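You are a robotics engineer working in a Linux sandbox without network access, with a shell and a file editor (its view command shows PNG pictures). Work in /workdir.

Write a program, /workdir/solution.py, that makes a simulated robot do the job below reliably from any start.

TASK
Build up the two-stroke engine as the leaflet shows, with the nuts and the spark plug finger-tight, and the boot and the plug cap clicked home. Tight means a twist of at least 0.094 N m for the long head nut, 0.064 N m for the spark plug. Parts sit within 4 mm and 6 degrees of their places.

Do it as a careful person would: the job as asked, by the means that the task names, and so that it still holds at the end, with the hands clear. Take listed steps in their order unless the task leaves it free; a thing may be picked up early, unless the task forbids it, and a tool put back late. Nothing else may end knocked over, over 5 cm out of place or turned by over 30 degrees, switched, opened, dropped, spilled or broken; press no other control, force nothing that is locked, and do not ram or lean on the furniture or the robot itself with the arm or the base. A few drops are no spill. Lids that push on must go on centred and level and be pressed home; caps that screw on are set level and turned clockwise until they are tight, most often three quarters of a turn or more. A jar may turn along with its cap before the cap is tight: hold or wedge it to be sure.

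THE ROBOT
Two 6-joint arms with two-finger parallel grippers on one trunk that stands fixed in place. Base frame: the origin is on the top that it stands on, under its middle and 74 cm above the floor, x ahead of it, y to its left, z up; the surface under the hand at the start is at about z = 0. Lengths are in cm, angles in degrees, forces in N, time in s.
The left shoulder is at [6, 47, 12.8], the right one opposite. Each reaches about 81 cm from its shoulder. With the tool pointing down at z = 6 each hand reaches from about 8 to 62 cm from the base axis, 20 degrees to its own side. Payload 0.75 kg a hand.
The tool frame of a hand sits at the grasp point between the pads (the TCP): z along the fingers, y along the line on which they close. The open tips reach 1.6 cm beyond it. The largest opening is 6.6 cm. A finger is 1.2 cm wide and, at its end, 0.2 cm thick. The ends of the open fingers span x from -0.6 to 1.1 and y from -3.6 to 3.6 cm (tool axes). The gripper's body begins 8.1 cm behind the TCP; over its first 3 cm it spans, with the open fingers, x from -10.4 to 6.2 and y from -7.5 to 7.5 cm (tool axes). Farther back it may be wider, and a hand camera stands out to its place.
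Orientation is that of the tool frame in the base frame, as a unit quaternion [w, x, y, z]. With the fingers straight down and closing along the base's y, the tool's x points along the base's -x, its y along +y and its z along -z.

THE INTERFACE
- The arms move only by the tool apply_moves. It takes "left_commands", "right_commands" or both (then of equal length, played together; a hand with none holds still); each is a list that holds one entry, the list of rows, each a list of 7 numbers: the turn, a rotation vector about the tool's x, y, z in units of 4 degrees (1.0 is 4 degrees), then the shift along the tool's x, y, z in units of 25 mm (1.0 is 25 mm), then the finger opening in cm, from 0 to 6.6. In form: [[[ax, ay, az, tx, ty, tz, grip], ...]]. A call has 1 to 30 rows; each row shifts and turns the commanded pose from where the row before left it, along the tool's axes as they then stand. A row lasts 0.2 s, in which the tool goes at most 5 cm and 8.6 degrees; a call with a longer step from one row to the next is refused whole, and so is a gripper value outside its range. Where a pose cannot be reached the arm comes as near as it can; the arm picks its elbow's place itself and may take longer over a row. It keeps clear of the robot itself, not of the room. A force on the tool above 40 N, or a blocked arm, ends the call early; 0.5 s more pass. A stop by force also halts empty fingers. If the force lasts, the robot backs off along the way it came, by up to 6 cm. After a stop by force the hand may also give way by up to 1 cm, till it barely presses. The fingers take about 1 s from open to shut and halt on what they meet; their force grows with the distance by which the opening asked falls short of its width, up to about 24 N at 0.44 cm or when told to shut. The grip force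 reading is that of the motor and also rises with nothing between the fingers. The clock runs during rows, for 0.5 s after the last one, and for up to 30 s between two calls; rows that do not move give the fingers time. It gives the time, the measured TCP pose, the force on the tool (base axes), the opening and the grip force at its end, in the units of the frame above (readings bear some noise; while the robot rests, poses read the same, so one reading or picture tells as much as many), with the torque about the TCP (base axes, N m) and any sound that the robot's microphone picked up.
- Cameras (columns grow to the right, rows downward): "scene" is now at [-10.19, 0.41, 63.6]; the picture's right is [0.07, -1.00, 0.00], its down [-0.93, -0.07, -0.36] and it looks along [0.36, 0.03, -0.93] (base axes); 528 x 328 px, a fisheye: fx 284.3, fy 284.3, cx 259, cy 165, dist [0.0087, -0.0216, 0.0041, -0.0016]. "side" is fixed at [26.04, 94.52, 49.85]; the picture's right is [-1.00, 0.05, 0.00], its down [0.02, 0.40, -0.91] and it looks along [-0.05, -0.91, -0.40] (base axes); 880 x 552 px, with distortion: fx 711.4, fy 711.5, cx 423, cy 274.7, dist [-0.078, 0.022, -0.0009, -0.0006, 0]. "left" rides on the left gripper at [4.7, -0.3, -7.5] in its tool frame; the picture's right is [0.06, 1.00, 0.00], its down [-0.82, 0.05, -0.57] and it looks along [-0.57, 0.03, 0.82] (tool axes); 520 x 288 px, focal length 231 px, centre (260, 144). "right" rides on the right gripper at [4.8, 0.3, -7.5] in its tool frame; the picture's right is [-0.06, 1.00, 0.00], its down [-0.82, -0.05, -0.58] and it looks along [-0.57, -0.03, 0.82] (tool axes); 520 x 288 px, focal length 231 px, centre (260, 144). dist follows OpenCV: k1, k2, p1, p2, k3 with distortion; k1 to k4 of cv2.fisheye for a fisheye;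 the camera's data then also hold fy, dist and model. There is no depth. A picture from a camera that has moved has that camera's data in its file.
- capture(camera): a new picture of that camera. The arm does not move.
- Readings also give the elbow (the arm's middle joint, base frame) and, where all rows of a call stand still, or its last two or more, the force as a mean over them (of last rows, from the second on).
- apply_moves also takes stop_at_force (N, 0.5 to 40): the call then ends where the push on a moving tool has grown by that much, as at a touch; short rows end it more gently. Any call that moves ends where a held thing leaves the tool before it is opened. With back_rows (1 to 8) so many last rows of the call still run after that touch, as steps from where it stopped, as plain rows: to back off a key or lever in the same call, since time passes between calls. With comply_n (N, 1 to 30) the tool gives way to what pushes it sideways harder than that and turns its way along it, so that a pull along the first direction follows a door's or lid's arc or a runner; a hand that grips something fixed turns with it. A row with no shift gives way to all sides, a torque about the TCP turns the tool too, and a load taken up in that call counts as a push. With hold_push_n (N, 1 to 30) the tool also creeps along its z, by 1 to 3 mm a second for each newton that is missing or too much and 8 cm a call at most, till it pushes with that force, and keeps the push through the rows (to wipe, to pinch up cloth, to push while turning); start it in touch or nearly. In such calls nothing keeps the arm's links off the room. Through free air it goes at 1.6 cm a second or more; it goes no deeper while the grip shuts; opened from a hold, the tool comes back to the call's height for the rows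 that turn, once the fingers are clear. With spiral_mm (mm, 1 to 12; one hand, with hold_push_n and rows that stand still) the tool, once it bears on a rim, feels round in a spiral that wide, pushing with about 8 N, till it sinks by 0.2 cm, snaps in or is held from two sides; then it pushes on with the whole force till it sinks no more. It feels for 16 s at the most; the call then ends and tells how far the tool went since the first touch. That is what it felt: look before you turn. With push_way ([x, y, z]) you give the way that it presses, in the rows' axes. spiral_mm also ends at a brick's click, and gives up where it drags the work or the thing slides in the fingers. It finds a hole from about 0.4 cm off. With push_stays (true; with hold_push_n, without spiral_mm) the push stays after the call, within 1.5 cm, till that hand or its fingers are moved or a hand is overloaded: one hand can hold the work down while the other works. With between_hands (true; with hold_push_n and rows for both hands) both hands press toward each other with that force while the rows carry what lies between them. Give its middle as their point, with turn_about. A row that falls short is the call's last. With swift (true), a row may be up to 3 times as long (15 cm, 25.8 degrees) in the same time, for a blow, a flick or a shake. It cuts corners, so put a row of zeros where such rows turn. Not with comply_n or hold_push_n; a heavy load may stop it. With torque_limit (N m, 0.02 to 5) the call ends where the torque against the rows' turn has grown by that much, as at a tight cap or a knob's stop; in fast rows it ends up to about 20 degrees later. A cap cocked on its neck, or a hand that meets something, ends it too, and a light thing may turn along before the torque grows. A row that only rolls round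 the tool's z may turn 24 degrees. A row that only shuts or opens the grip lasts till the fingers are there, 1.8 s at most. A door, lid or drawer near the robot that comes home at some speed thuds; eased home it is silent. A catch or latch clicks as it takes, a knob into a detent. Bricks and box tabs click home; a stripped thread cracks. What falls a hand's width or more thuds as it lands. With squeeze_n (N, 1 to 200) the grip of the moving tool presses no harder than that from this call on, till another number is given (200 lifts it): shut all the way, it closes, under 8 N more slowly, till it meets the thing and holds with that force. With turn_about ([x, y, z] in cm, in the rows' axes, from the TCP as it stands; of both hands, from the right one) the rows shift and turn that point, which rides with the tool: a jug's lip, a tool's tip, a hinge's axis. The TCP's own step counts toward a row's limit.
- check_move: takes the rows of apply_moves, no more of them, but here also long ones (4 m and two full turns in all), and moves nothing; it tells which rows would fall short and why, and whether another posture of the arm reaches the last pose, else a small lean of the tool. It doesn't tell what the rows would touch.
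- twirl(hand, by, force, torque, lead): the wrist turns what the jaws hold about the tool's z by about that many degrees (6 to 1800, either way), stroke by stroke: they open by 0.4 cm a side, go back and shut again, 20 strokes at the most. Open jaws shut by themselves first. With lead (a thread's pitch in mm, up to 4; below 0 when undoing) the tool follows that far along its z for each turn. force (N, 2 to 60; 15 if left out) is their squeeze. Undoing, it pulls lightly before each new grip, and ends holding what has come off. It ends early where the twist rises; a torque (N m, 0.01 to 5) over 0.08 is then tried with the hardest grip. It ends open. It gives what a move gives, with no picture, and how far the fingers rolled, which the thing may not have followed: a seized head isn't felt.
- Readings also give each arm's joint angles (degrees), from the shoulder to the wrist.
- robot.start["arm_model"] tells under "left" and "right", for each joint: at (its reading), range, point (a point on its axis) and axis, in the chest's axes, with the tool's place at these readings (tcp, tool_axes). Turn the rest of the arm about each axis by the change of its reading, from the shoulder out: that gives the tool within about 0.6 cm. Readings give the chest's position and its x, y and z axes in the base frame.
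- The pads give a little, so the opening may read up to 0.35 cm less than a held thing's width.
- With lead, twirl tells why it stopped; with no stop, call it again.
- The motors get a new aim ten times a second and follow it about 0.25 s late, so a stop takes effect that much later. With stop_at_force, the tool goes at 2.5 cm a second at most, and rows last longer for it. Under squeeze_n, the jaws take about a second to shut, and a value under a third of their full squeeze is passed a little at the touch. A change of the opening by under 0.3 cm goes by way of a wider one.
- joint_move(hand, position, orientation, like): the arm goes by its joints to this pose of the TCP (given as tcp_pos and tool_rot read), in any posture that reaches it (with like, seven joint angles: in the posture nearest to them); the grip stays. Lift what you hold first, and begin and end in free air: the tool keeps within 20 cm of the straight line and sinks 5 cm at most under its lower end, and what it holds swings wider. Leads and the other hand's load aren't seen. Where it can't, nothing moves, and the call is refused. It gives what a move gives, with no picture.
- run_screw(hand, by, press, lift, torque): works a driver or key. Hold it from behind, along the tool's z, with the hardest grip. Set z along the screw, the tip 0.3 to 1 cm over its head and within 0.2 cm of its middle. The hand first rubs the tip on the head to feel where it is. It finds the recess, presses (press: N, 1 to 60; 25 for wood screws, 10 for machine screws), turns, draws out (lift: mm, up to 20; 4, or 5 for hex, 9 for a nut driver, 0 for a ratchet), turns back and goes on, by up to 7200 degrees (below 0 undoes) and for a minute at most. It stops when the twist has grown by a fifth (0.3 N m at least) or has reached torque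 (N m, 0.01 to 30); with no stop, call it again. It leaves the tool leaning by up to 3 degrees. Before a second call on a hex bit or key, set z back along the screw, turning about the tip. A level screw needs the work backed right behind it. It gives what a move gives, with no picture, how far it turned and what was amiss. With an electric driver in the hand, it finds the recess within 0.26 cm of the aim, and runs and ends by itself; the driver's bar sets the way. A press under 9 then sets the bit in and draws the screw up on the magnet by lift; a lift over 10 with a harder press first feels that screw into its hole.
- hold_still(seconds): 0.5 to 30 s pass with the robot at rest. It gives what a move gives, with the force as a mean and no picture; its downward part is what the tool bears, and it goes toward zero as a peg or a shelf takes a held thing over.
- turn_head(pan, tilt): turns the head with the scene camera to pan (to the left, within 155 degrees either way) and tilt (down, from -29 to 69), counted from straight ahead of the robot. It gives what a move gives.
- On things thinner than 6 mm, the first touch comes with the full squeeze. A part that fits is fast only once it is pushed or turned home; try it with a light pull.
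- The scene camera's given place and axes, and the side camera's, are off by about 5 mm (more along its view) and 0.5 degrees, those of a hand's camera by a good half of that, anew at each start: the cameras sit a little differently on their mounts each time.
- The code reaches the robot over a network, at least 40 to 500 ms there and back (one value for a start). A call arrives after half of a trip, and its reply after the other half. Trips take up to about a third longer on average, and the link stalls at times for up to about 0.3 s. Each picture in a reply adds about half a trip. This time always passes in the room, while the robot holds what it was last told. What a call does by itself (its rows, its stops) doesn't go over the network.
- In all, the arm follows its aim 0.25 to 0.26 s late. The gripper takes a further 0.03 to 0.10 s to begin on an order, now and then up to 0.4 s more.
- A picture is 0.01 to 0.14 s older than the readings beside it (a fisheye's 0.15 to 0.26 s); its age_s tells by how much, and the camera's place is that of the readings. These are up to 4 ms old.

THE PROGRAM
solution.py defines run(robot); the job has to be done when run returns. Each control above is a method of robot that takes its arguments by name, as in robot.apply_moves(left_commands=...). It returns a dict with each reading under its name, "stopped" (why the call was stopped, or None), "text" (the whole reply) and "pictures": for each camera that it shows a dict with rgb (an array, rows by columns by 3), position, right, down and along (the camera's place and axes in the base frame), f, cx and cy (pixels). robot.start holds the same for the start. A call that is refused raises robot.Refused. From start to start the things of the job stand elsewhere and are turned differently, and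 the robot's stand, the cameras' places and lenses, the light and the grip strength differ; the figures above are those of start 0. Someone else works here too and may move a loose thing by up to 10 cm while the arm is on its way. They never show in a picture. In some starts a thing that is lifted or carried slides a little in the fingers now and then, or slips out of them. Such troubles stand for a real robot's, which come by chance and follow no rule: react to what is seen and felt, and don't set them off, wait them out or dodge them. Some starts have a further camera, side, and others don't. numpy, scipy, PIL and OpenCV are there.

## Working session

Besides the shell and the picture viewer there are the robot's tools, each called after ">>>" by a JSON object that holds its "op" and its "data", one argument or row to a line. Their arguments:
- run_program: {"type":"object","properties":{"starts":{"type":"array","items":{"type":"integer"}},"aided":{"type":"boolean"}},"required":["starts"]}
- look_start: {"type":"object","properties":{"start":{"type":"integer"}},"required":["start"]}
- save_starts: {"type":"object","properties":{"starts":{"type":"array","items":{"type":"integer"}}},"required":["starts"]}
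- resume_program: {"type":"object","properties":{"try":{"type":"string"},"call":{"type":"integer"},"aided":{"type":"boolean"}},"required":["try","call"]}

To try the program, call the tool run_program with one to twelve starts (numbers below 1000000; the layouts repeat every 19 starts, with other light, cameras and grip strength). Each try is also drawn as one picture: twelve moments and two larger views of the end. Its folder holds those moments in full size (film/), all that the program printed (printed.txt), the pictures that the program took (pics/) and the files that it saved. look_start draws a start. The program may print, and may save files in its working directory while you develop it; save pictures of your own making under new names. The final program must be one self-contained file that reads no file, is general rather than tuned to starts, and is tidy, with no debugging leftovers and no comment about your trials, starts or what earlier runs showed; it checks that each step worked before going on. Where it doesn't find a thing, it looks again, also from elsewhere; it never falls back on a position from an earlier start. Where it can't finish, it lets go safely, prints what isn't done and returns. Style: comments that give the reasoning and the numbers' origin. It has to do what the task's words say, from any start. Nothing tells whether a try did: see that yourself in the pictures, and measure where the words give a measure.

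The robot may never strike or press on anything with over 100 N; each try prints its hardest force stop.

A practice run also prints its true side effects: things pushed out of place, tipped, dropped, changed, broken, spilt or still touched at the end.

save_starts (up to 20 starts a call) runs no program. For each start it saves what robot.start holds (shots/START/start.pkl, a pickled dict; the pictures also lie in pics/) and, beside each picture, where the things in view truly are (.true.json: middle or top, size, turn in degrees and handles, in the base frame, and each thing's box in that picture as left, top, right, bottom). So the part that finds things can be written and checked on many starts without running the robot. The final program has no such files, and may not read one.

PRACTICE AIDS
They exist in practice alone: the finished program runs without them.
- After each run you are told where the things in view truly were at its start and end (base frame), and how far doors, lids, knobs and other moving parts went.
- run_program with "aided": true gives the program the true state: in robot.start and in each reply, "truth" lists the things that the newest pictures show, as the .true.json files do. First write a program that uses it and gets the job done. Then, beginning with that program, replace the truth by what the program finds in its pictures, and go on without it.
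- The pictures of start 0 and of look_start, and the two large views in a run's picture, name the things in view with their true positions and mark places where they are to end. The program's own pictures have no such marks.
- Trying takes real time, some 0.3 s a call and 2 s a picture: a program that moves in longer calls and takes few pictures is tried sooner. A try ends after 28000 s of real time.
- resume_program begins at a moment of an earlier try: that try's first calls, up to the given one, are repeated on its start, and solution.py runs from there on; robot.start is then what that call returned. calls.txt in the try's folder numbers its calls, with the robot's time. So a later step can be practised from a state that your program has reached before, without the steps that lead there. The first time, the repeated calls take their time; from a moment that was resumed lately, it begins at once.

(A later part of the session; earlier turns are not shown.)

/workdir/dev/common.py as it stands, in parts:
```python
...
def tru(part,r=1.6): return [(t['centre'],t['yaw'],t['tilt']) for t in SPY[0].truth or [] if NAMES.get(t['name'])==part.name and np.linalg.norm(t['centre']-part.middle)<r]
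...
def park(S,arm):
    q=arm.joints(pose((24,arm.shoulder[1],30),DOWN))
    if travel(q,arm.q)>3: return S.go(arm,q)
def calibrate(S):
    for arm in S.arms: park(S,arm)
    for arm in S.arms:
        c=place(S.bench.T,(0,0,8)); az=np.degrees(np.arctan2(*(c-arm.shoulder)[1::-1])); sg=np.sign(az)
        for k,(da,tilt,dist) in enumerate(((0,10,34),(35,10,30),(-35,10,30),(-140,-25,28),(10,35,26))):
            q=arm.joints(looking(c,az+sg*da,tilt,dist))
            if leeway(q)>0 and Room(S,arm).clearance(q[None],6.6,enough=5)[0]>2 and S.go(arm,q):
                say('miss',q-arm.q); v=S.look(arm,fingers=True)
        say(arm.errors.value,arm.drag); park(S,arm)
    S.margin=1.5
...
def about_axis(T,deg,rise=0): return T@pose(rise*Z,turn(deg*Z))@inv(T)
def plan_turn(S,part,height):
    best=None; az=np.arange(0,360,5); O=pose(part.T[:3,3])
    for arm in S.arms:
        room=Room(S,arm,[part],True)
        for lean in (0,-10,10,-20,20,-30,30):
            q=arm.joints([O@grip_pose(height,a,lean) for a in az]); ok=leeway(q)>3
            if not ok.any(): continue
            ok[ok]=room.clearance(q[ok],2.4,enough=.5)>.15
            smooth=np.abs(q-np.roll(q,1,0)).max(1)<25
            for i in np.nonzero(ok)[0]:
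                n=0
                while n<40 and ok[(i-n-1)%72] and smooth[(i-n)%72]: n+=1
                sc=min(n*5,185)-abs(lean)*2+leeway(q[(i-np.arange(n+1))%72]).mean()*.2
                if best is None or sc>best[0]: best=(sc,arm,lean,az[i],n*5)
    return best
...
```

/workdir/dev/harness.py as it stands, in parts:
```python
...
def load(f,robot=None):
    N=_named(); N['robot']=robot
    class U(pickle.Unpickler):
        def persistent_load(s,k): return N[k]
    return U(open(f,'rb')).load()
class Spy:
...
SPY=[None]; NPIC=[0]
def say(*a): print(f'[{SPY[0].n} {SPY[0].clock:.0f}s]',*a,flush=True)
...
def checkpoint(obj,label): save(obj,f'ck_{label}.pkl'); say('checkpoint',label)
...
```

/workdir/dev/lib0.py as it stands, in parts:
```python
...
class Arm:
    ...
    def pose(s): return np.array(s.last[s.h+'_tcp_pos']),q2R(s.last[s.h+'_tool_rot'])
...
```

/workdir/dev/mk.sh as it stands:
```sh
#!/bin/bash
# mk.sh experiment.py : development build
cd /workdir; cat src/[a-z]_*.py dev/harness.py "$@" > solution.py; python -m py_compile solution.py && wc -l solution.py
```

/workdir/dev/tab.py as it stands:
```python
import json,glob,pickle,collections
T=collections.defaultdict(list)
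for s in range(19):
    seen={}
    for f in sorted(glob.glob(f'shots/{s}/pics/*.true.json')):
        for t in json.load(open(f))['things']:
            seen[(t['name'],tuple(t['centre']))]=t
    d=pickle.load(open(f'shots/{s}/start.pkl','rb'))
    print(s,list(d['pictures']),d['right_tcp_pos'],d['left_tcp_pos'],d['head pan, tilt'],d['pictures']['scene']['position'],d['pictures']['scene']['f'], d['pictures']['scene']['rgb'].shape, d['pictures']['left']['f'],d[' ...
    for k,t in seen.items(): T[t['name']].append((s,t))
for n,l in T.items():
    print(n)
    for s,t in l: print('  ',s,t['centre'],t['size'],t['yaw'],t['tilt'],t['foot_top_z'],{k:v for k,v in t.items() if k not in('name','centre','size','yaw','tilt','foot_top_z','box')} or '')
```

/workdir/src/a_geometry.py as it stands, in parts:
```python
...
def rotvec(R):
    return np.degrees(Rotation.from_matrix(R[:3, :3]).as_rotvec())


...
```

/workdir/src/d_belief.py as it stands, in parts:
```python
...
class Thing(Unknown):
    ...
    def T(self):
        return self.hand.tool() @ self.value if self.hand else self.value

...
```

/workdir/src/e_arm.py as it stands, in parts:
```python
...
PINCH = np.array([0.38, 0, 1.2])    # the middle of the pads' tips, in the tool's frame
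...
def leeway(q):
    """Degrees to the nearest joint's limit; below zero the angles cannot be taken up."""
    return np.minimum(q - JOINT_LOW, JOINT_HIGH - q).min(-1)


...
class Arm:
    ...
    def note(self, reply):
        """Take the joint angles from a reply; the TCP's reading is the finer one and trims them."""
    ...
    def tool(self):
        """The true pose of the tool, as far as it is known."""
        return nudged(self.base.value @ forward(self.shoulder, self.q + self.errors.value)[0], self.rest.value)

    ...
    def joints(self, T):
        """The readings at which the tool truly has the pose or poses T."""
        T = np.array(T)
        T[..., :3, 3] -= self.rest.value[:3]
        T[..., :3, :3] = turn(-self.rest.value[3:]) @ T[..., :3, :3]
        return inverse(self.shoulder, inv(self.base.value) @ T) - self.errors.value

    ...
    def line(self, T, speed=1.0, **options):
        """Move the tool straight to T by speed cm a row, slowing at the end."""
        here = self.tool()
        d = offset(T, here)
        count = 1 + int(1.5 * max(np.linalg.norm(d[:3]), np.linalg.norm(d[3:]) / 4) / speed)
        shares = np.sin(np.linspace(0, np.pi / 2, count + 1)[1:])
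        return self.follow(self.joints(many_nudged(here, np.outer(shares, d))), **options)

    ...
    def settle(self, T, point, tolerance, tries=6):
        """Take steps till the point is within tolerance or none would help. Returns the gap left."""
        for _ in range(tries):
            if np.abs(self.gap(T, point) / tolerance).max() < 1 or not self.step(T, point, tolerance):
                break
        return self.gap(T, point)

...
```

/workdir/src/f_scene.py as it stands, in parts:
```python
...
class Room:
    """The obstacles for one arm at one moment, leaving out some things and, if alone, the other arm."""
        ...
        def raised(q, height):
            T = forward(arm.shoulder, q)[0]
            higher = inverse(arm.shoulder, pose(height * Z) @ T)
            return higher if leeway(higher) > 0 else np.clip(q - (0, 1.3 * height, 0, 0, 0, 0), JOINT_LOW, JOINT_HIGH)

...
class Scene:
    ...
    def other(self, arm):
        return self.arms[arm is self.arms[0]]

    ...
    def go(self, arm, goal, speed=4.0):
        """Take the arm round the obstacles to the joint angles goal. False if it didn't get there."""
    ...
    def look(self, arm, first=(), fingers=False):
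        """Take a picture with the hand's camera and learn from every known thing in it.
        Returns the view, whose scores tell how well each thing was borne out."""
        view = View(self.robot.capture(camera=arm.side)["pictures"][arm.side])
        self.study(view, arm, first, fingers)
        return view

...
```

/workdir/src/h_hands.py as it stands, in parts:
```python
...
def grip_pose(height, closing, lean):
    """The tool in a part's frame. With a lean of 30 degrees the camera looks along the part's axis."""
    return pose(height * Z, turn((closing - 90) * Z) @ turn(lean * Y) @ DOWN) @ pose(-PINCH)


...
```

```bash
cd /workdir; tail -22 runs/009_start8/printed.txt | cut -c1-260; ls runs/009_start8; ls runs/009_start8/film
```

```text
[269 697s] released 0.8447689240553286 [0.05 0.02 0.   0.02 0.01 0.01] [([32.5, 9.0, 21.1], 115.0, 0)]
[269 697s] checkpoint washer3
[269 697s] nut right lean -40.0 3.69 120 0.2
[271 706s] hover nut 0.5502039579224021 [ 43.08 -28.52   2.05] [([43.1, -28.5, 2.1], -57.0, 0)] [0.04 0.03 0.03 0.41 0.43 1.46]
[272 709s] line miss [ 0.08  0.08  0.05  0.02 -0.28  0.  ]
[273 711s] settled [ 0.05  0.03 -0.07 -0.12 -0.18  0.1 ]
[274 713s] width 1.23 32.8 of 1.29
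[276 716s] lift miss [-0.11 -0.09 -0.09 -0.1   0.24 -0.14] local [ 0.05 -0.06  0.09 -0.1  -0.02 -0.02] in hand 0.5469230434355973 [-0.06  0.    0.06 -0.21 -0.83 -0.01] [0.03 0.01 0.05 0.58 0.79 0.68]
[278 724s] above 1.5 0.5269651784398072 0.2385563358975719 [ 0.12 -0.17  0.58  0.95 -0.58 -0.53] [([36.8, 8.8, 25.3], 29.0, 0)] [36.72  8.79 25.4 ]
[280 727s] above 0.45 0.5339455760802038 0.2721758940686141 [-0.08 -0.14  0.46  0.23 -0.07  0.08] [([36.5, 8.8, 24.2], 30.0, 1)] [36.51  8.83 24.23]
[286 739s] settled [-0.09  0.02  0.04 -1.01 -0.26  1.88]
[286 739s] checkpoint nutabove
[287 741s] press 0 [ 0.02  0.1   0.53  0.45 -0.44 -0.49] [-1.3 -1.4 -2. ]
[288 742s] press 3 [ 0.03  0.08  0.53  0.2  -0.97  0.24] [1.1 3.2 4.7]
[289 744s] press 6 [ 0.02  0.01  0.51  0.15 -1.13  0.44] [-2.2 -5.8  0.9]
[290 744s]    look 0.46230335706507814 [-0.01  0.    0.54  0.92 -1.78  0.53] [([36.6, 9.0, 23.0], 30.0, 1)] [36.54  8.95 23.05]
[291 748s] twist (True, array([ 0.08, -0.12,  0.23, -0.21, -0.1 , -0.08]), np.float64(15.110812759564357)) [  0.06   0.02   0.52   0.79  -1.73 -14.59] [-4.3 -9.1 -4.6] [ 0.44 -0.19  0.05] 1.23
[292 750s] twist (True, array([ 0.03, -0.2 ,  0.4 , -0.19, -0.23,  0.01]), np.float64(15.050319202417494)) [  0.06   0.04   0.49   0.6   -1.64 -29.64] [1.8 2.3 4.2] [ 0.1  -0.11  0.07] 1.23
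[293 750s]    look 0.385040998200268 [  0.02   0.03   0.53   0.83  -1.66 -29.32] [([36.6, 9.0, 23.0], 1.0, 0)] [36.58  8.99 23.03]
[297 757s] released 0.6171812434574205 [ 0.    0.01 -0.02  0.    0.06  0.13] [([36.6, 9.0, 23.0], 1.0, 0)]
[297 757s] checkpoint nutset
[297 757s] (np.float64(187.69429071376322), <<run_path>.Arm object at 0x7f1765ac6660>, 0, np.int64(80), 200)
calls.txt
ck_barrel0.pkl
ck_boot0.pkl
ck_cal.pkl
ck_copper0.pkl
ck_green0.pkl
ck_head0.pkl
ck_nutabove.pkl
ck_nutset.pkl
ck_reed0.pkl
ck_washer0.pkl
ck_washer1.pkl
ck_washer2.pkl
ck_washer3.pkl
dbg
film
film.png
pics
printed.txt
replies.txt
solution.py
00_0s.png
01_28s.png
02_58s.png
03_95s.png
04_131s.png
05_177s.png
06_228s.png
07_298s.png
08_380s.png
09_511s.png
10_638s.png
11_758s.png
```

```bash
cd /workdir; cat > dev/x3.py <<'EOF'
def run(robot):
    robot=SPY[0]=Spy(robot); S,part=load('/workdir/runs/009_start8/ck_nutset.pkl',robot)
    sc,arm,lean,az,rng=plan_turn(S,part,1.2); say(arm.side,lean,az,rng)
    yaw=rotvec(part.T)[2]; a=az-60; a=yaw+30+60*round((a-yaw-30)/60)
    G=pose(part.T[:3,3])@grip_pose(1.0,a,0)@pose((PINCH[0],0,0))
    arm.grip=2.4
    say(S.go(arm,arm.joints(raised(G,2.5)))); v=S.look(arm,[part]); say(v.scores.get(part),part.middle,tru(part))
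    G=pose(part.T[:3,3])@grip_pose(1.0,a,0)@pose((PINCH[0],0,0))
    arm.line(raised(G,.3),.7); say(arm.settle(G,np.array([0,0,1.2]),np.array((.04,.04,.1,.7,.7,2))),arm.q)
    checkpoint((S,part),'overnut')
    for k in range(8):
        r=robot.twirl(hand=arm.side,by=360,force=15,lead=1.0,torque=0.15); arm.note(r); say(k,[x for x in r if not x.startswith(('left','right'))],arm.q,arm.width,arm.tool()[:3,3],tru(part))
        v=S.look(arm,[part]); say(tru(part))
        if r['stopped'] or 'rises' in r['text'] or 'tight' in r['text']: break
EOF
dev/mk.sh dev/common.py dev/x3.py; tail -3 runs/009_start8/calls.txt
```

```text
1260 solution.py
295 754.7 s apply_moves
296 757.3 s apply_moves
297 757.7 s capture
```

>>> {"op": "resume_program", "data": {
  "try": "009_start8",
  "call": 297,
  "aided": true
}}

```text
start 8: the program ran to its end; ended at 770 s after 6 calls; force stops 0; side effects: none; picture: runs/010_start8/film.png
truly, at the start (base frame, cm): green base gasket middle [28.5, 36.5, 2.0], turned -90.0 degrees; finned cylinder barrel middle [42.6, 27.9, 4.2], turned -3.0 degrees; copper head gasket middle [40.0, 36.5, 2.0], turned -90.0 degrees; cylinder head middle [45.7, -38.7, 1.4], turned 105.0 degrees; thick head washer middle [27.0, -11.0, 2.0], turned -90.0 degrees; thick head washer middle [27.0, -16.0, 2.0], turned -90.0 degrees; thick head washer middle [27.0, -21.0, 2.0], turned -90.0 degrees; thick head washer middle [27.0, -26.0, 2.0], turned -90.0 degrees; reed valve block middle [18.3, 30.3, 2.4], turned 101.0 degrees; long head nut middle [43.1, -28.5, 2.1], turned -57.0 degrees; long head nut middle [43.6, -8.2, 2.1], turned -88.0 degrees; long head nut middle [35.5, -11.3, 2.1], turned -23.0 degrees; long head nut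 middle [14.6, -7.8, 1.2], turned 17.0 degrees; spark plug middle [22.9, -10.6, 4.3], turned 147.0 degrees; red plug cap middle [6.8, -19.3, 2.7], turned -174.0 degrees; rubber inlet boot middle [44.8, 6.1, 2.5], turned 154.0 degrees
truly, at the end (base frame, cm): green base gasket middle [34.4, 6.5, 11.4], turned -90.0 degrees; finned cylinder barrel middle [34.6, 5.6, 14.7], turned -90.0 degrees; copper head gasket middle [34.4, 6.5, 18.1], turned 90.0 degrees; cylinder head middle [34.6, 6.4, 19.6], turned 90.0 degrees; thick head washer middle [36.6, 9.0, 21.1], turned -82.0 degrees; thick head washer middle [32.5, 3.9, 21.1], turned 68.0 degrees; thick head washer middle [36.7, 4.0, 21.1], turned 139.0 degrees; thick head washer middle [32.4, 9.0, 21.1], turned 97.0 degrees; reed valve block middle [34.6, 14.8, 8.7], turned -89.0 degrees; long head nut middle [36.6, 9.0, 23.0], turned 1.0 degrees; long head nut middle [43.6, -8.2, 2.1], turned -88.0 degrees; long head nut middle [35.5, -11.3, 2.1], turned -23.0 degrees; long head nut middle [14.6, -7.8, 1.2], turned 17.0 degrees; spark plug middle [22.9, -10.6, 4.3], turned 147.0 degrees; red plug cap middle [6.8, -19.3, 2.7], turned -174.0 degrees; rubber inlet boot middle [34.6, 14.8, 11.5], turned 105.0 degrees
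[0 0s] left 0 80 200
   [1] left hand out of reach, approached as far as the arm can: row 28 (row 28: the arm would meet the other arm; short by 0.4 cm and 1.0 degrees)
[1 761s] False
[2 761s] None [36.58  9.01 23.01] [([36.6, 9.0, 23.0], 1.0, 0)]
   [3] left hand out of reach, approached as far as the arm can: row 1 (row 1: the arm would meet the other arm; short by 1.3 cm and 2.0 degrees)
   [4] left hand out of reach, approached as far as the arm can: row 1 (row 1: the arm would meet the other arm; short by 2.7 cm and 4.0 degrees)
[4 766s] [-2.05 -3.05 -4.02  0.81  1.78 -6.55] [-45.59  29.09  36.92  -2.11 113.84  32.69]
[4 766s] checkpoint overnut
   [5] the left wrist leant on something, up to 4 N | fingers rolled: 0.0 | strokes: 0 | stopped: the jaws are shut, and hold nothing
[5 769s] 0 ['stopped', 'text', 'clock', 'the left wrist leant on something, up to 4 N', 'chest position', 'chest axes', 'head pan, tilt', 'fingers rolled', 'strokes', 'truth', 'pictures'] [-45.86  29.86  35.81  -2.29 114.54  32.8 ] 0.02 [38.5  11.81 28.03] [([36.6, 9.0, 23.0], 1.0, 0)]
[6 769s] [([36.6, 9.0, 23.0], 1.0, 0)]
```

```bash
cd /workdir; python - <<'EOF'
s=open('dev/common.py').read()
s=s.replace("def plan_turn(S,part,height):","def plan_turn(S,part,height,arms=None):").replace("    for arm in S.arms:\n        room=Room(S,arm,[part],True)\n        for lean","    for arm in arms or S.arms:\n        room=Room(S,arm,[part],True)\n        for lean")
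open('dev/common.py','w').write(s)
s=open('dev/x3.py').read()
s=s.replace("say(arm.side,lean,az,rng)","say(arm.side,lean,az,rng); park(S,S.other(arm))")
open('dev/x3.py','w').write(s)
EOF
dev/mk.sh dev/common.py dev/x3.py
```

```text
1260 solution.py
```

>>> {"op": "resume_program", "data": {
  "try": "009_start8",
  "call": 297,
  "aided": true
}}

```text
start 8: the program ran to its end; ended at 871 s after 15 calls; force stops 0; side effects: te nut0 is still touched; picture: runs/011_start8/film.png
truly, at the start (base frame, cm): green base gasket middle [28.5, 36.5, 2.0], turned -90.0 degrees; finned cylinder barrel middle [42.6, 27.9, 4.2], turned -3.0 degrees; copper head gasket middle [40.0, 36.5, 2.0], turned -90.0 degrees; cylinder head middle [45.7, -38.7, 1.4], turned 105.0 degrees; thick head washer middle [27.0, -11.0, 2.0], turned -90.0 degrees; thick head washer middle [27.0, -16.0, 2.0], turned -90.0 degrees; thick head washer middle [27.0, -21.0, 2.0], turned -90.0 degrees; thick head washer middle [27.0, -26.0, 2.0], turned -90.0 degrees; reed valve block middle [18.3, 30.3, 2.4], turned 101.0 degrees; long head nut middle [43.1, -28.5, 2.1], turned -57.0 degrees; long head nut middle [43.6, -8.2, 2.1], turned -88.0 degrees; long head nut middle [35.5, -11.3, 2.1], turned -23.0 degrees; long head nut middle [14.6, -7.8, 1.2], turned 17.0 degrees; spark plug middle [22.9, -10.6, 4.3], turned 147.0 degrees; red plug cap middle [6.8, -19.3, 2.7], turned -174.0 degrees; rubber inlet boot middle [44.8, 6.1, 2.5], turned 154.0 degrees
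truly, at the end (base frame, cm): finned cylinder barrel middle [34.6, 5.6, 14.7], turned -90.0 degrees; cylinder head middle [34.6, 6.4, 19.6], turned 90.0 degrees; thick head washer middle [36.6, 9.0, 21.1], turned -82.0 degrees; thick head washer middle [32.5, 3.9, 21.1], turned 68.0 degrees; thick head washer middle [36.7, 4.0, 21.1], turned 139.0 degrees; reed valve block middle [34.6, 14.8, 8.7], turned -89.0 degrees; long head nut middle [36.6, 9.0, 23.0], turned -179.0 degrees; long head nut middle [43.6, -8.2, 2.1], turned -88.0 degrees; long head nut middle [35.5, -11.3, 2.1], turned -23.0 degrees; long head nut middle [14.6, -7.8, 1.2], turned 17.0 degrees; spark plug middle [22.9, -10.6, 4.3], turned 147.0 degrees; red plug cap middle [6.8, -19.3, 2.7], turned -174.0 degrees; rubber inlet boot middle [34.6, 14.8, 11.5], turned 105.0 degrees; crankcase middle [34.5, 6.5, 11.5], turned -90.0 degrees; engine job board middle [35.5, 6.5, 1.8], turned -90.0 degrees; engine leaflet middle [63.4, 2.3, 13.3], turned -89.0 degrees
truly, parts that move: oil drum pump crank turns from 0 (shut) to 340 (open) degrees: 0 at the start, 0 to 0 on the way, 0 at the end
[0 0s] left 0 80 200
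[3 769s] True
[4 769s] 0.48954909610989555 [36.6   9.02 22.99] [([36.6, 9.0, 23.0], 1.0, 0)]
[11 784s] [ 0.04 -0.15  0.09 -0.22 -0.08  0.01] [-49.43  29.23  45.07  -2.91 107.52  35.08]
[11 784s] checkpoint overnut
   [12] fingers rolled: 199.0 | strokes: 6
[12 845s] 0 ['stopped', 'text', 'clock', 'chest position', 'chest axes', 'head pan, tilt', 'fingers rolled', 'strokes', 'truth', 'pictures'] [-49.63  29.3   46.53  -2.79 106.24 174.66] 4.09 [36.61  9.   23.2 ] [([36.6, 9.0, 23.0], -179.0, 0)]
[13 845s] [([36.6, 9.0, 23.0], -179.0, 0)]
   [14] fingers rolled: 3.0 | strokes: 3 | stopped: the arm has no room for the strokes
[14 870s] 1 ['stopped', 'text', 'clock', 'chest position', 'chest axes', 'head pan, tilt', 'fingers rolled', 'strokes', 'truth', 'pictures'] [-49.69  29.49  46.11  -2.63 107.18 174.69] 1.42 [36.43  9.19 23.3 ] [([36.6, 9.0, 23.0], -179.0, 0)]
[15 870s] [([36.6, 9.0, 23.0], -179.0, 0)]
```

```bash
cd /workdir; ls -l --time-style=full-iso runs/011_start8 runs/011_start8/dbg runs/010_start8/dbg | cut -c24-; cat runs/011_start8/calls.txt | tail -16; grep twirl runs/011_start8/replies.txt | cut -c1-700; nproc; uptime
```

```text
t   7997 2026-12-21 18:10:00.359004793 +0000 post2.pkl
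t   8008 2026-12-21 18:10:09.182104649 +0000 post6.pkl
t 898011 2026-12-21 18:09:58.408526153 +0000 pre2.pkl
t 919379 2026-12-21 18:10:07.732526475 +0000 pre6.pkl



t    7055 1970-01-01 00:00:00.000000000 +0000 calls.txt
t  345225 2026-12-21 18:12:04.640530504 +0000 ck_overnut.pkl
t    4096 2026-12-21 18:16:50.100540342 +0000 dbg
t    4096 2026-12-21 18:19:07.052545062 +0000 film
t 1110415 1970-01-01 00:00:00.000000000 +0000 film.png
t    4096 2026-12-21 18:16:49.062524664 +0000 pics
t     938 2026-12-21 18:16:50.107020966 +0000 printed.txt
t    4775 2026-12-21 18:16:45.260540175 +0000 replies.txt
t   67550 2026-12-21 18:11:19.956043986 +0000 solution.py



t   8031 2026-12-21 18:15:27.976537512 +0000 post13.pkl
t   8021 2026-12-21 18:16:50.107020966 +0000 post15.pkl
t   7953 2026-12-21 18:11:50.357814773 +0000 post4.pkl
t 869232 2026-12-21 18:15:26.128537448 +0000 pre13.pkl
t 857076 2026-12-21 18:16:49.100540307 +0000 pre15.pkl
t 905134 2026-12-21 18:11:48.852529960 +0000 pre4.pkl
297 749.5 s capture
298 761.1 s apply_moves
299 762.4 s apply_moves
300 769.0 s apply_moves
301 769.3 s capture
302 773.3 s apply_moves
303 775.0 s apply_moves
304 776.7 s apply_moves
305 778.4 s apply_moves
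306 780.1 s apply_moves
307 781.9 s apply_moves
308 783.6 s apply_moves
309 844.6 s twirl
310 845.0 s capture
311 870.1 s twirl
312 870.5 s capture
12 twirl t=844.6 left_tcp_pos: [36.54, 9.62, 23.4] | left_tool_rot: [0.012, 0.924, -0.382, -0.027] | left_wrist_force: [-4.9, 5.7, -4.0] | left_mean force: [-5.08, 5.87, -4.27] | left_ft_torque: [0.02, -0.09, 0.27] | left_grip_width: 4.09 | left_grasp_force: 0.1 | left_joint angles: [49.6, 29.3, 0.0, 46.5, 2.8, 106.2, -174.7] | left_elbow: [18.72, 31.87, 36.06] | fingers rolled: 199.0 | strokes: 6
14 twirl t=870.1 left_tcp_pos: [36.41, 9.8, 23.47] | left_tool_rot: [0.009, 0.923, -0.383, -0.032] | left_wrist_force: [-6.6, 6.1, -0.8] | left_ft_torque: [-0.07, -0.06, 0.27] | left_grip_width: 1.42 | left_grasp_force: 16.2 | left_joint angles: [49.7, 29.6, 0.0, 46.1, 2.6, 107.1, -174.7] | left_elbow: [18.72, 31.87, 36.06] | fingers rolled: 3.0 | strokes: 3 | stopped: the arm has no room for the strokes
2
 18:19:44 up  1:34,  0 users,  load average: 0.00, 0.03, 0.05
```

View /workdir/runs/011_start8/film.png

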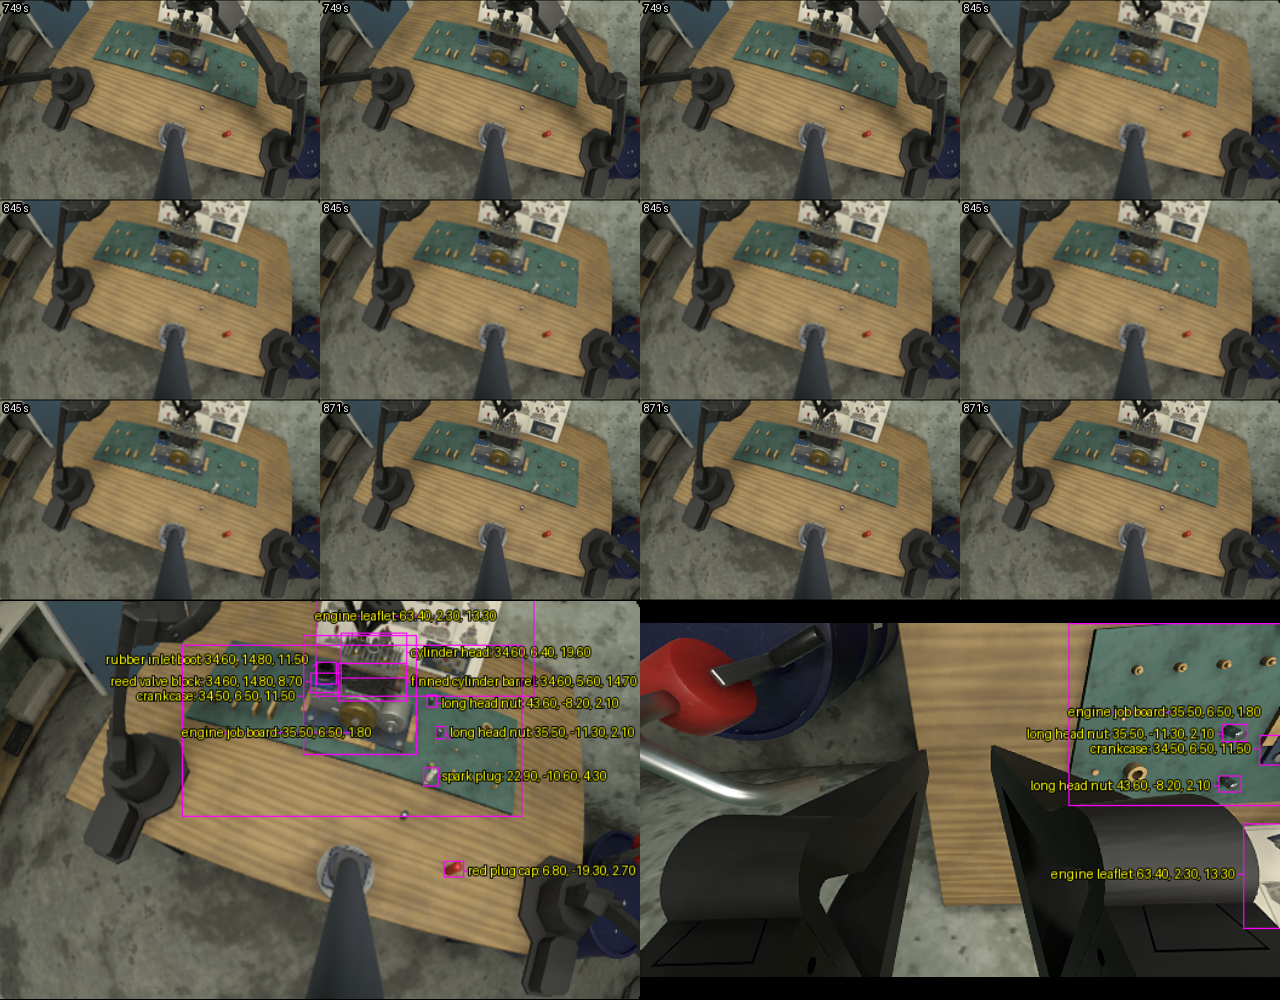

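```bash
cd /workdir
cat > dev/x3.py <<'EOF'
def roll(arm,steps,**o):
    rows=[[0,0,d/4,0,0,0,g] for d,g in steps]; r=arm.robot.apply_moves(**{arm.side+'_commands':[rows]},**o); arm.note(r); arm.aim=arm.aim+np.eye(6)[5]*sum(d for d,g in steps); arm.grip=steps[-1][1]
    return r
def run(robot):
    robot=SPY[0]=Spy(robot); S,part=load('/workdir/runs/009_start8/ck_nutset.pkl',robot); arm=S.arms[1]
    yaw=rotvec(part.T)[2]
    Gs=[pose(part.T[:3,3])@grip_pose(1.0,yaw+30+60*k,0)@pose((PINCH[0],0,0)) for k in range(6)]
    q=arm.joints(Gs); say(q,leeway(q)); G=Gs[int(np.argmin(np.where(q[:,5]>-165,q[:,5],999)))]
    arm.grip=2.6
    say(S.go(arm,arm.joints(raised(G,2.5))))
    arm.line(raised(G,.3),.7); say(arm.settle(G,np.array([0,0,1.2]),np.array((.06,.06,.15,1,1,3)),3),arm.q)
    L=60*int((165-arm.q[5])//60); n=int(np.ceil(L/23.5)); q0=arm.q[5]
    def tell(t,r): say(t,r['stopped'],'q',arm.q,'aim6',arm.aim[5].round(1),'w',arm.width,r['right_grasp_force'],'F',arm.force,'T',arm.torque,arm.tool()[:3,3],tru(part))
    for k in range(12):
        r=roll(arm,[(0,1.0)]+[(L/n,1.0)]*n,torque_limit=0.12); tell('turn',r)
        if r['stopped'] or arm.q[5]<q0+L-10: break
        r=roll(arm,[(0,2.3)]+[(-L/n,2.3)]*n); tell('back',r)
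    for k in range(3):
        r=roll(arm,[(0,0)]+[(2,0)]*2); tell('more',r)
    r=roll(arm,[(4,0)]*4); tell('more',r)
    r=roll(arm,[(4,0)]*4); tell('more',r)
    r=roll(arm,[(0,2.6)]); v=S.look(arm,[part]); say(tru(part))
EOF
dev/mk.sh dev/common.py dev/x3.py
```

```text
1268 solution.py
```

>>> {"op": "resume_program", "data": {
  "try": "009_start8",
  "call": 297,
  "aided": true
}}

```text
start 8: the program crashed; ended at 770 s after 4 calls; force stops 0; side effects: te head is still touched; picture: runs/012_start8/film.png
truly, at the start (base frame, cm): green base gasket middle [28.5, 36.5, 2.0], turned -90.0 degrees; finned cylinder barrel middle [42.6, 27.9, 4.2], turned -3.0 degrees; copper head gasket middle [40.0, 36.5, 2.0], turned -90.0 degrees; cylinder head middle [45.7, -38.7, 1.4], turned 105.0 degrees; thick head washer middle [27.0, -11.0, 2.0], turned -90.0 degrees; thick head washer middle [27.0, -16.0, 2.0], turned -90.0 degrees; thick head washer middle [27.0, -21.0, 2.0], turned -90.0 degrees; thick head washer middle [27.0, -26.0, 2.0], turned -90.0 degrees; reed valve block middle [18.3, 30.3, 2.4], turned 101.0 degrees; long head nut middle [43.1, -28.5, 2.1], turned -57.0 degrees; long head nut middle [43.6, -8.2, 2.1], turned -88.0 degrees; long head nut middle [35.5, -11.3, 2.1], turned -23.0 degrees; long head nut middle [14.6, -7.8, 1.2], turned 17.0 degrees; spark plug middle [22.9, -10.6, 4.3], turned 147.0 degrees; red plug cap middle [6.8, -19.3, 2.7], turned -174.0 degrees; rubber inlet boot middle [44.8, 6.1, 2.5], turned 154.0 degrees
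truly, at the end (base frame, cm): finned cylinder barrel middle [34.6, 5.7, 14.7], turned -90.0 degrees; cylinder head middle [34.6, 6.6, 19.6], turned 90.0 degrees; thick head washer middle [32.4, 4.1, 21.1], turned 67.0 degrees; thick head washer middle [32.4, 9.1, 21.1], turned 97.0 degrees; reed valve block middle [34.6, 14.8, 8.7], turned -89.0 degrees; long head nut middle [36.6, 9.0, 23.0], turned 1.0 degrees; long head nut middle [43.6, -8.2, 2.1], turned -88.0 degrees; long head nut middle [35.5, -11.3, 2.1], turned -23.0 degrees; long head nut middle [14.6, -7.8, 1.2], turned 17.0 degrees; spark plug middle [22.9, -10.6, 4.3], turned 147.0 degrees; red plug cap middle [6.8, -19.3, 2.7], turned -174.0 degrees; rubber inlet boot middle [34.6, 14.8, 11.5], turned 105.0 degrees; crankcase middle [34.5, 6.5, 11.5], turned -90.0 degrees; engine job board middle [35.5, 6.5, 1.8], turned -90.0 degrees; engine leaflet middle [63.4, 2.3, 13.3], turned -89.0 degrees
[0 0s] [[  61.43   52.76   11.18    0.31  115.58   27.45]
 [  61.43   52.76   11.18    0.31  115.58  -32.55]
 [  61.43   52.76   11.18    0.31  115.58  -92.55]
 [  61.43   52.76   11.18    0.31  115.58 -152.55]
 [  61.43   52.76   11.18    0.31  115.58  147.45]
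 [  61.43   52.76   11.18    0.31  115.58   87.45]] [-16.82 -16.82 -16.82 -16.82 -16.82 -16.82]
[2 764s] True
Traceback (most recent call last):
  File "solution.py", line 1257, in run
    arm.line(raised(G,.3),.7); say(arm.settle(G,np.array([0,0,1.2]),np.array((.06,.06,.15,1,1,3)),3),arm.q)
                                   ~~~~~~~~~~^^^^^^^^^^^^^^^^^^^^^^^^^^^^^^^^^^^^^^^^^^^^^^^^^^^^^^^
  File "solution.py", line 779, in settle
    if np.abs(self.gap(T, point) / tolerance).max() < 1 or not self.step(T, point, tolerance):
                                                               ~~~~~~~~~^^^^^^^^^^^^^^^^^^^^^
  File "solution.py", line 774, in step
    return change is not None and self.follow([self.q + 0.6 * change, self.q + change], **options)
                                  ~~~~~~~~~~~^^^^^^^^^^^^^^^^^^^^^^^^^^^^^^^^^^^^^^^^^^^^^^^^^^^^^
  File "solution.py", line 743, in follow
    done = self.send([*aims, aims[-1], path[-1] + self.lead(path[-1], push=wrench)], **options)
  File "solution.py", line 708, in send
    reply = self.robot.apply_moves(**{self.side + "_commands": [rows[i:i + 30]]}, **options)
  File "solution.py", line 1109, in g
    s.n+=1; r=f(**a); s.clock=r.get('clock',s.clock); s.truth=r.get('truth',s.truth); s.last=r
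              ~^^^^^
Refused: row 2 steps farther than a row can; nothing moved
```

```bash
cd /workdir; cut -c1-230 runs/012_start8/printed.txt
```

```text
[0 0s] [[  61.43   52.76   11.18    0.31  115.58   27.45]
 [  61.43   52.76   11.18    0.31  115.58  -32.55]
 [  61.43   52.76   11.18    0.31  115.58  -92.55]
 [  61.43   52.76   11.18    0.31  115.58 -152.55]
 [  61.43   52.76   11.18    0.31  115.58  147.45]
 [  61.43   52.76   11.18    0.31  115.58   87.45]] [-16.82 -16.82 -16.82 -16.82 -16.82 -16.82]
[2 764s] True
Traceback (most recent call last):
  File "solution.py", line 1257, in run
    arm.line(raised(G,.3),.7); say(arm.settle(G,np.array([0,0,1.2]),np.array((.06,.06,.15,1,1,3)),3),arm.q)
                                   ~~~~~~~~~~^^^^^^^^^^^^^^^^^^^^^^^^^^^^^^^^^^^^^^^^^^^^^^^^^^^^^^^
  File "solution.py", line 779, in settle
    if np.abs(self.gap(T, point) / tolerance).max() < 1 or not self.step(T, point, tolerance):
                                                               ~~~~~~~~~^^^^^^^^^^^^^^^^^^^^^
  File "solution.py", line 774, in step
    return change is not None and self.follow([self.q + 0.6 * change, self.q + change], **options)
                                  ~~~~~~~~~~~^^^^^^^^^^^^^^^^^^^^^^^^^^^^^^^^^^^^^^^^^^^^^^^^^^^^^
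  File "solution.py", line 743, in follow
    done = self.send([*aims, aims[-1], path[-1] + self.lead(path[-1], push=wrench)], **options)
  File "solution.py", line 708, in send
    reply = self.robot.apply_moves(**{self.side + "_commands": [rows[i:i + 30]]}, **options)
  File "solution.py", line 1109, in g
    s.n+=1; r=f(**a); s.clock=r.get('clock',s.clock); s.truth=r.get('truth',s.truth); s.last=r
              ~^^^^^
Refused: row 2 steps farther than a row can; nothing moved
```

```bash
cd /workdir; python - <<'EOF'
import pickle
s=pickle.load(open('shots/3/start.pkl','rb'))
print([k for k in s]); print({k:(v if k!='rgb' else v.shape) for k,v in s['pictures']['scene'].items()}); print({k:(v if k!='rgb' else v.shape) for k,v in s['pictures']['left'].items()})
print(s['arm_model']['right'])
for n in range(19):
    s=pickle.load(open(f'shots/{n}/start.pkl','rb')); print(n,s['head pan, tilt'],s['pictures']['scene']['position'],s['left_tcp_pos'],s['right_tcp_pos'],list(s['pictures']))
EOF
python dev/tab.py | cut -c1-260 | head -45
```

```text
['stopped', 'text', 'clock', 'left_tcp_pos', 'left_tool_rot', 'left_wrist_force', 'left_ft_torque', 'left_grip_width', 'left_grasp_force', 'left_joint angles', 'left_elbow', 'right_tcp_pos', 'right_tool_rot', 'right_wrist_force', 'right_ft_torque', 'right_grip_width', 'right_grasp_force', 'right_joint angles', 'right_elbow', 'chest position', 'chest axes', 'head pan, tilt', 'pictures', 'arm_model']
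{'position': array([-8.23,  1.74, 66.19]), 'right': array([ 0.2196, -0.9756,  0.    ]), 'down': array([-0.7436, -0.1674, -0.6473]), 'along': array([ 0.6315,  0.1421, -0.7622]), 'f': 284.3, 'cx': 259.0, 'cy': 165.0, 'fy': 284.3, 'dist': array([ 0.0087, -0.0216,  0.0041, -0.0016]), 'model': 'fisheye', 'age_s': 0.241, 'rgb': (328, 528, 3)}
{'position': array([25.4 , 46.63, 41.91]), 'right': array([-0.0592,  0.9983,  0.0024]), 'down': array([0.8273, 0.0477, 0.5597]), 'along': array([ 0.5586,  0.0351, -0.8287]), 'f': 230.8, 'cx': 260.0, 'cy': 144.0, 'age_s': 0.104, 'rgb': (288, 520, 3)}
{'at': [35.79, -11.4, 0.0, 78.82, -0.05, 113.54, 35.62], 'range': [[-175.0, 175.0], [-104.0, 70.0], [0.0, 0.0], [2.0, 178.0], [-175.0, 175.0], [-105.0, 126.0], [-175.0, 175.0]], 'point': [[6.0, -47.0, -4.8], [6.0, -47.0, 0.0], [6.0, -47.0, 0.0], [5.92, -47.06, 30.59], [20.9, -36.26, 38.27], [28.39, -30.86, 42.11], [28.25, -30.96, 31.64]], 'axis': [[0.0, 0.0, 1.0], [-0.5849, 0.8111, 0.0], [0.0, 0.0, 0.0], [-0.5849, 0.8111, 0.0], [0.7489, 0.54, 0.3841], [-0.5846, 0.8113, -0.0008], [-0.013, -0.0104, -0.9999]], 'slides': [False, False, False, False, False, False, False], 'tcp': [28.14, -31.06, 22.14], 'tool_axes': [[-0.9999, -0.0018, 0.0122], [-0.0019, 0.9999, -0.0104], [-0.0122, -0.0104, -0.9999]]}
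0 [4.1, 68.8] [-10.19   0.41  63.6 ] [29.98, 47.05, 32.41] [27.99, -21.64, 31.57] ['scene', 'right', 'left', 'side']
1 [5.9, 66.0] [-9.95  0.63 64.16] [30.02, 46.91, 32.37] [26.49, -11.45, 31.49] ['scene', 'right', 'left', 'side']
2 [-5.5, 65.0] [-9.8  -0.6  64.28] [30.01, 46.97, 32.43] [31.09, -16.81, 31.52] ['scene', 'right', 'left', 'side']
3 [12.7, 49.7] [-8.23  1.74 66.19] [30.04, 46.89, 34.39] [28.14, -31.05, 34.94] ['scene', 'right', 'left', 'side']
4 [-10.3, 48.4] [-8.05 -1.44 66.37] [30.01, 47.08, 32.41] [27.68, -22.1, 31.61] ['scene', 'right', 'left', 'side']
5 [0.7, 59.8] [-9.14  0.08 64.87] [30.04, 46.92, 34.89] [29.72, -29.51, 35.45] ['scene', 'right', 'left', 'side']
6 [13.2, 67.0] [-10.2    1.35  64.07] [30.02, 47.0, 32.43] [29.98, -18.85, 31.52] ['scene', 'right', 'left', 'side']
7 [-2.9, 68.8] [-10.29  -0.29  63.89] [30.06, 47.03, 32.4] [27.53, -22.29, 31.58] ['scene', 'right', 'left', 'side']
8 [18.2, 68.8] [-10.56   1.78  63.88] [29.97, 46.91, 32.35] [27.46, -22.36, 31.61] ['scene', 'right', 'left', 'side']
9 [-27.9, 68.1] [-10.86  -2.72  63.96] [30.03, 46.99, 32.44] [31.37, -27.73, 31.63] ['scene', 'right', 'left', 'side']
10 [14.2, 68.8] [-10.46   1.39  63.89] [30.0, 47.04, 32.34] [28.68, -20.75, 31.57] ['scene', 'right', 'left', 'side']
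11 [14.5, 68.8] [-10.46   1.42  63.88] [26.57, 11.61, 31.47] [26.9, -10.47, 31.42] ['scene', 'right', 'left', 'side']
12 [-8.9, 45.9] [-7.79 -1.29 66.72] [28.01, 7.31, 31.45] [29.05, -20.24, 31.61] ['scene', 'right', 'left', 'side']
13 [-12.0, 44.6] [-7.77 -1.75 66.91] [28.09, 7.07, 31.4] [30.55, -17.91, 34.33] ['scene', 'right', 'left', 'side']
14 [12.2, 63.2] [-9.69  1.36 64.48] [27.06, 10.42, 31.47] [26.51, -11.55, 31.49] ['scene', 'right', 'left', 'side']
15 [-3.7, 66.1] [-9.94 -0.4  64.17] [27.68, 8.51, 31.45] [29.72, -19.14, 31.55] ['scene', 'right', 'left', 'side']
16 [17.3, 62.7] [-9.79  1.93 64.53] [27.45, 9.19, 31.45] [25.54, -13.58, 31.52] ['scene', 'right', 'left', 'side']
17 [-19.2, 54.4] [-8.94 -2.46 65.55] [30.03, 47.02, 34.87] [27.06, -32.03, 35.25] ['scene', 'right', 'left', 'side']
18 [-7.6, 55.8] [-8.74 -0.98 65.37] [30.05, 46.97, 35.29] [28.27, -30.9, 35.86] ['scene', 'right', 'left', 'side']
0 ['scene', 'right', 'left', 'side'] [27.99, -21.64, 31.57] [29.98, 47.05, 32.41] [4.1, 68.8] [-10.19   0.41  63.6 ] 284.3 (328, 528, 3) 230.8 (288, 520, 3) [6.0, 47.0, 0.0]
1 ['scene', 'right', 'left', 'side'] [26.49, -11.45, 31.49] [30.02, 46.91, 32.37] [5.9, 66.0] [-9.95  0.63 64.16] 284.3 (328, 528, 3) 230.8 (288, 520, 3) [6.0, 47.0, 0.0]
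2 ['scene', 'right', 'left', 'side'] [31.09, -16.81, 31.52] [30.01, 46.97, 32.43] [-5.5, 65.0] [-9.8  -0.6  64.28] 284.3 (328, 528, 3) 230.8 (288, 520, 3) [6.0, 47.0, 0.0]
3 ['scene', 'right', 'left', 'side'] [28.14, -31.05, 34.94] [30.04, 46.89, 34.39] [12.7, 49.7] [-8.23  1.74 66.19] 284.3 (328, 528, 3) 230.8 (288, 520, 3) [6.0, 47.0, 0.0]
4 ['scene', 'right', 'left', 'side'] [27.68, -22.1, 31.61] [30.01, 47.08, 32.41] [-10.3, 48.4] [-8.05 -1.44 66.37] 284.3 (328, 528, 3) 230.8 (288, 520, 3) [6.0, 47.0, 0.0]
5 ['scene', 'right', 'left', 'side'] [29.72, -29.51, 35.45] [30.04, 46.92, 34.89] [0.7, 59.8] [-9.14  0.08 64.87] 284.3 (328, 528, 3) 230.8 (288, 520, 3) [6.0, 47.0, 0.0]
6 ['scene', 'right', 'left', 'side'] [29.98, -18.85, 31.52] [30.02, 47.0, 32.43] [13.2, 67.0] [-10.2    1.35  64.07] 284.3 (328, 528, 3) 230.8 (288, 520, 3) [6.0, 47.0, 0.0]
7 ['scene', 'right', 'left', 'side'] [27.53, -22.29, 31.58] [30.06, 47.03, 32.4] [-2.9, 68.8] [-10.29  -0.29  63.89] 284.3 (328, 528, 3) 230.8 (288, 520, 3) [6.0, 47.0, 0.0]
8 ['scene', 'right', 'left', 'side'] [27.46, -22.36, 31.61] [29.97, 46.91, 32.35] [18.2, 68.8] [-10.56   1.78  63.88] 284.3 (328, 528, 3) 230.8 (288, 520, 3) [6.0, 47.0, 0.0]
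9 ['scene', 'right', 'left', 'side'] [31.37, -27.73, 31.63] [30.03, 46.99, 32.44] [-27.9, 68.1] [-10.86  -2.72  63.96] 284.3 (328, 528, 3) 230.8 (288, 520, 3) [6.0, 47.0, 0.0]
10 ['scene', 'right', 'left', 'side'] [28.68, -20.75, 31.57] [30.0, 47.04, 32.34] [14.2, 68.8] [-10.46   1.39  63.89] 284.3 (328, 528, 3) 230.8 (288, 520, 3) [6.0, 47.0, 0.0]
11 ['scene', 'right', 'left', 'side'] [26.9, -10.47, 31.42] [26.57, 11.61, 31.47] [14.5, 68.8] [-10.46   1.42  63.88] 284.3 (328, 528, 3) 230.8 (288, 520, 3) [6.0, 47.0, 0.0]
12 ['scene', 'right', 'left', 'side'] [29.05, -20.24, 31.61] [28.01, 7.31, 31.45] [-8.9, 45.9] [-7.79 -1.29 66.72] 284.3 (328, 528, 3) 230.8 (288, 520, 3) [6.0, 47.0, 0.0]
13 ['scene', 'right', 'left', 'side'] [30.55, -17.91, 34.33] [28.09, 7.07, 31.4] [-12.0, 44.6] [-7.77 -1.75 66.91] 284.3 (328, 528, 3) 230.8 (288, 520, 3) [6.0, 47.0, 0.0]
14 ['scene', 'right', 'left', 'side'] [26.51, -11.55, 31.49] [27.06, 10.42, 31.47] [12.2, 63.2] [-9.69  1.36 64.48] 284.3 (328, 528, 3) 230.8 (288, 520, 3) [6.0, 47.0, 0.0]
15 ['scene', 'right', 'left', 'side'] [29.72, -19.14, 31.55] [27.68, 8.51, 31.45] [-3.7, 66.1] [-9.94 -0.4  64.17] 284.3 (328, 528, 3) 230.8 (288, 520, 3) [6.0, 47.0, 0.0]
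16 ['scene', 'right', 'left', 'side'] [25.54, -13.58, 31.52] [27.45, 9.19, 31.45] [17.3, 62.7] [-9.79  1.93 64.53] 284.3 (328, 528, 3) 230.8 (288, 520, 3) [6.0, 47.0, 0.0]
17 ['scene', 'right', 'left', 'side'] [27.06, -32.03, 35.25] [30.03, 47.02, 34.87] [-19.2, 54.4] [-8.94 -2.46 65.55] 284.3 (328, 528, 3) 230.8 (288, 520, 3) [6.0, 47.0, 0.0]
18 ['scene', 'right', 'left', 'side'] [28.27, -30.9, 35.86] [30.05, 46.97, 35.29] [-7.6, 55.8] [-8.74 -0.98 65.37] 284.3 (328, 528, 3) 230.8 (288, 520, 3) [6.0, 47.0, 0.0]
green base gasket
   0 [13.5, 31.5, 2.0] [7.0, 5.8, 0.2] -90.0 0 [1.9, 2.1] 
   1 [23.5, 31.5, 2.0] [7.0, 5.8, 0.2] -90.0 0 [1.9, 2.1] 
   2 [13.5, 31.5, 2.0] [7.0, 5.8, 0.2] -90.0 0 [1.9, 2.1] 
   3 [28.5, 26.5, 2.0] [7.0, 5.8, 0.2] -90.0 0 [1.9, 2.1] 
   4 [23.5, 36.5, 2.0] [7.0, 5.8, 0.2] -90.0 0 [1.9, 2.1] 
   5 [23.5, 36.5, 2.0] [7.0, 5.8, 0.2] -90.0 0 [1.9, 2.1] 
   6 [28.5, 36.5, 2.0] [7.0, 5.8, 0.2] -90.0 0 [1.9, 2.1] 
   7 [23.5, 31.5, 2.0] [7.0, 5.8, 0.2] -90.0 0 [1.9, 2.1] 
   8 [28.5, 36.5, 2.0] [7.0, 5.8, 0.2] -90.0 0 [1.9, 2.1] 
   9 [28.5, 26.5, 2.0] [7.0, 5.8, 0.2] -90.0 0 [1.9, 2.1] 
   10 [23.5, 31.5, 2.0] [7.0, 5.8, 0.2] -90.0 0 [1.9, 2.1] 
   11 [28.5, 36.5, 2.0] [7.0, 5.8, 0.2] -90.0 0 [1.9, 2.1] 
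   12 [23.5, 31.5, 2.0] [7.0, 5.8, 0.2] -90.0 0 [1.9, 2.1] 
   13 [28.5, 36.5, 2.0] [7.0, 5.8, 0.2] -90.0 0 [1.9, 2.1] 
   14 [28.5, 36.5, 2.0] [7.0, 5.8, 0.2] -90.0 0 [1.9, 2.1] 
   15 [28.5, 36.5, 2.0] [7.0, 5.8, 0.2] -90.0 0 [1.9, 2.1] 
   16 [18.5, 31.5, 2.0] [7.0, 5.8, 0.2] -90.0 0 [1.9, 2.1] 
   17 [28.5, 26.5, 2.0] [7.0, 5.8, 0.2] -90.0 0 [1.9, 2.1] 
   18 [23.5, 31.5, 2.0] [7.0, 5.8, 0.2] -90.0 0 [1.9, 2.1] 
finned cylinder barrel
   0 [26.0, 19.7, 4.2] [12.0, 5.8, 6.6] -90.0 0 [0.9, 7.5] 
   1 [44.7, 17.0, 4.0] [12.0, 5.8, 6.6] 92.0 15 [0.0, 8.0] 
   2 [31.8, 1.0, 4.2] [12.0, 5.8, 6.6] 90.0 0 [0.9, 7.5] 
   3 [46.8, 7.8, 4.2] [12.0, 5.8, 6.6] -108.0 0 [0.9, 7.5] 
   4 [36.0, 24.7, 4.2] [12.0, 5.8, 6.6] -90.0 0 [0.9, 7.5] 
```

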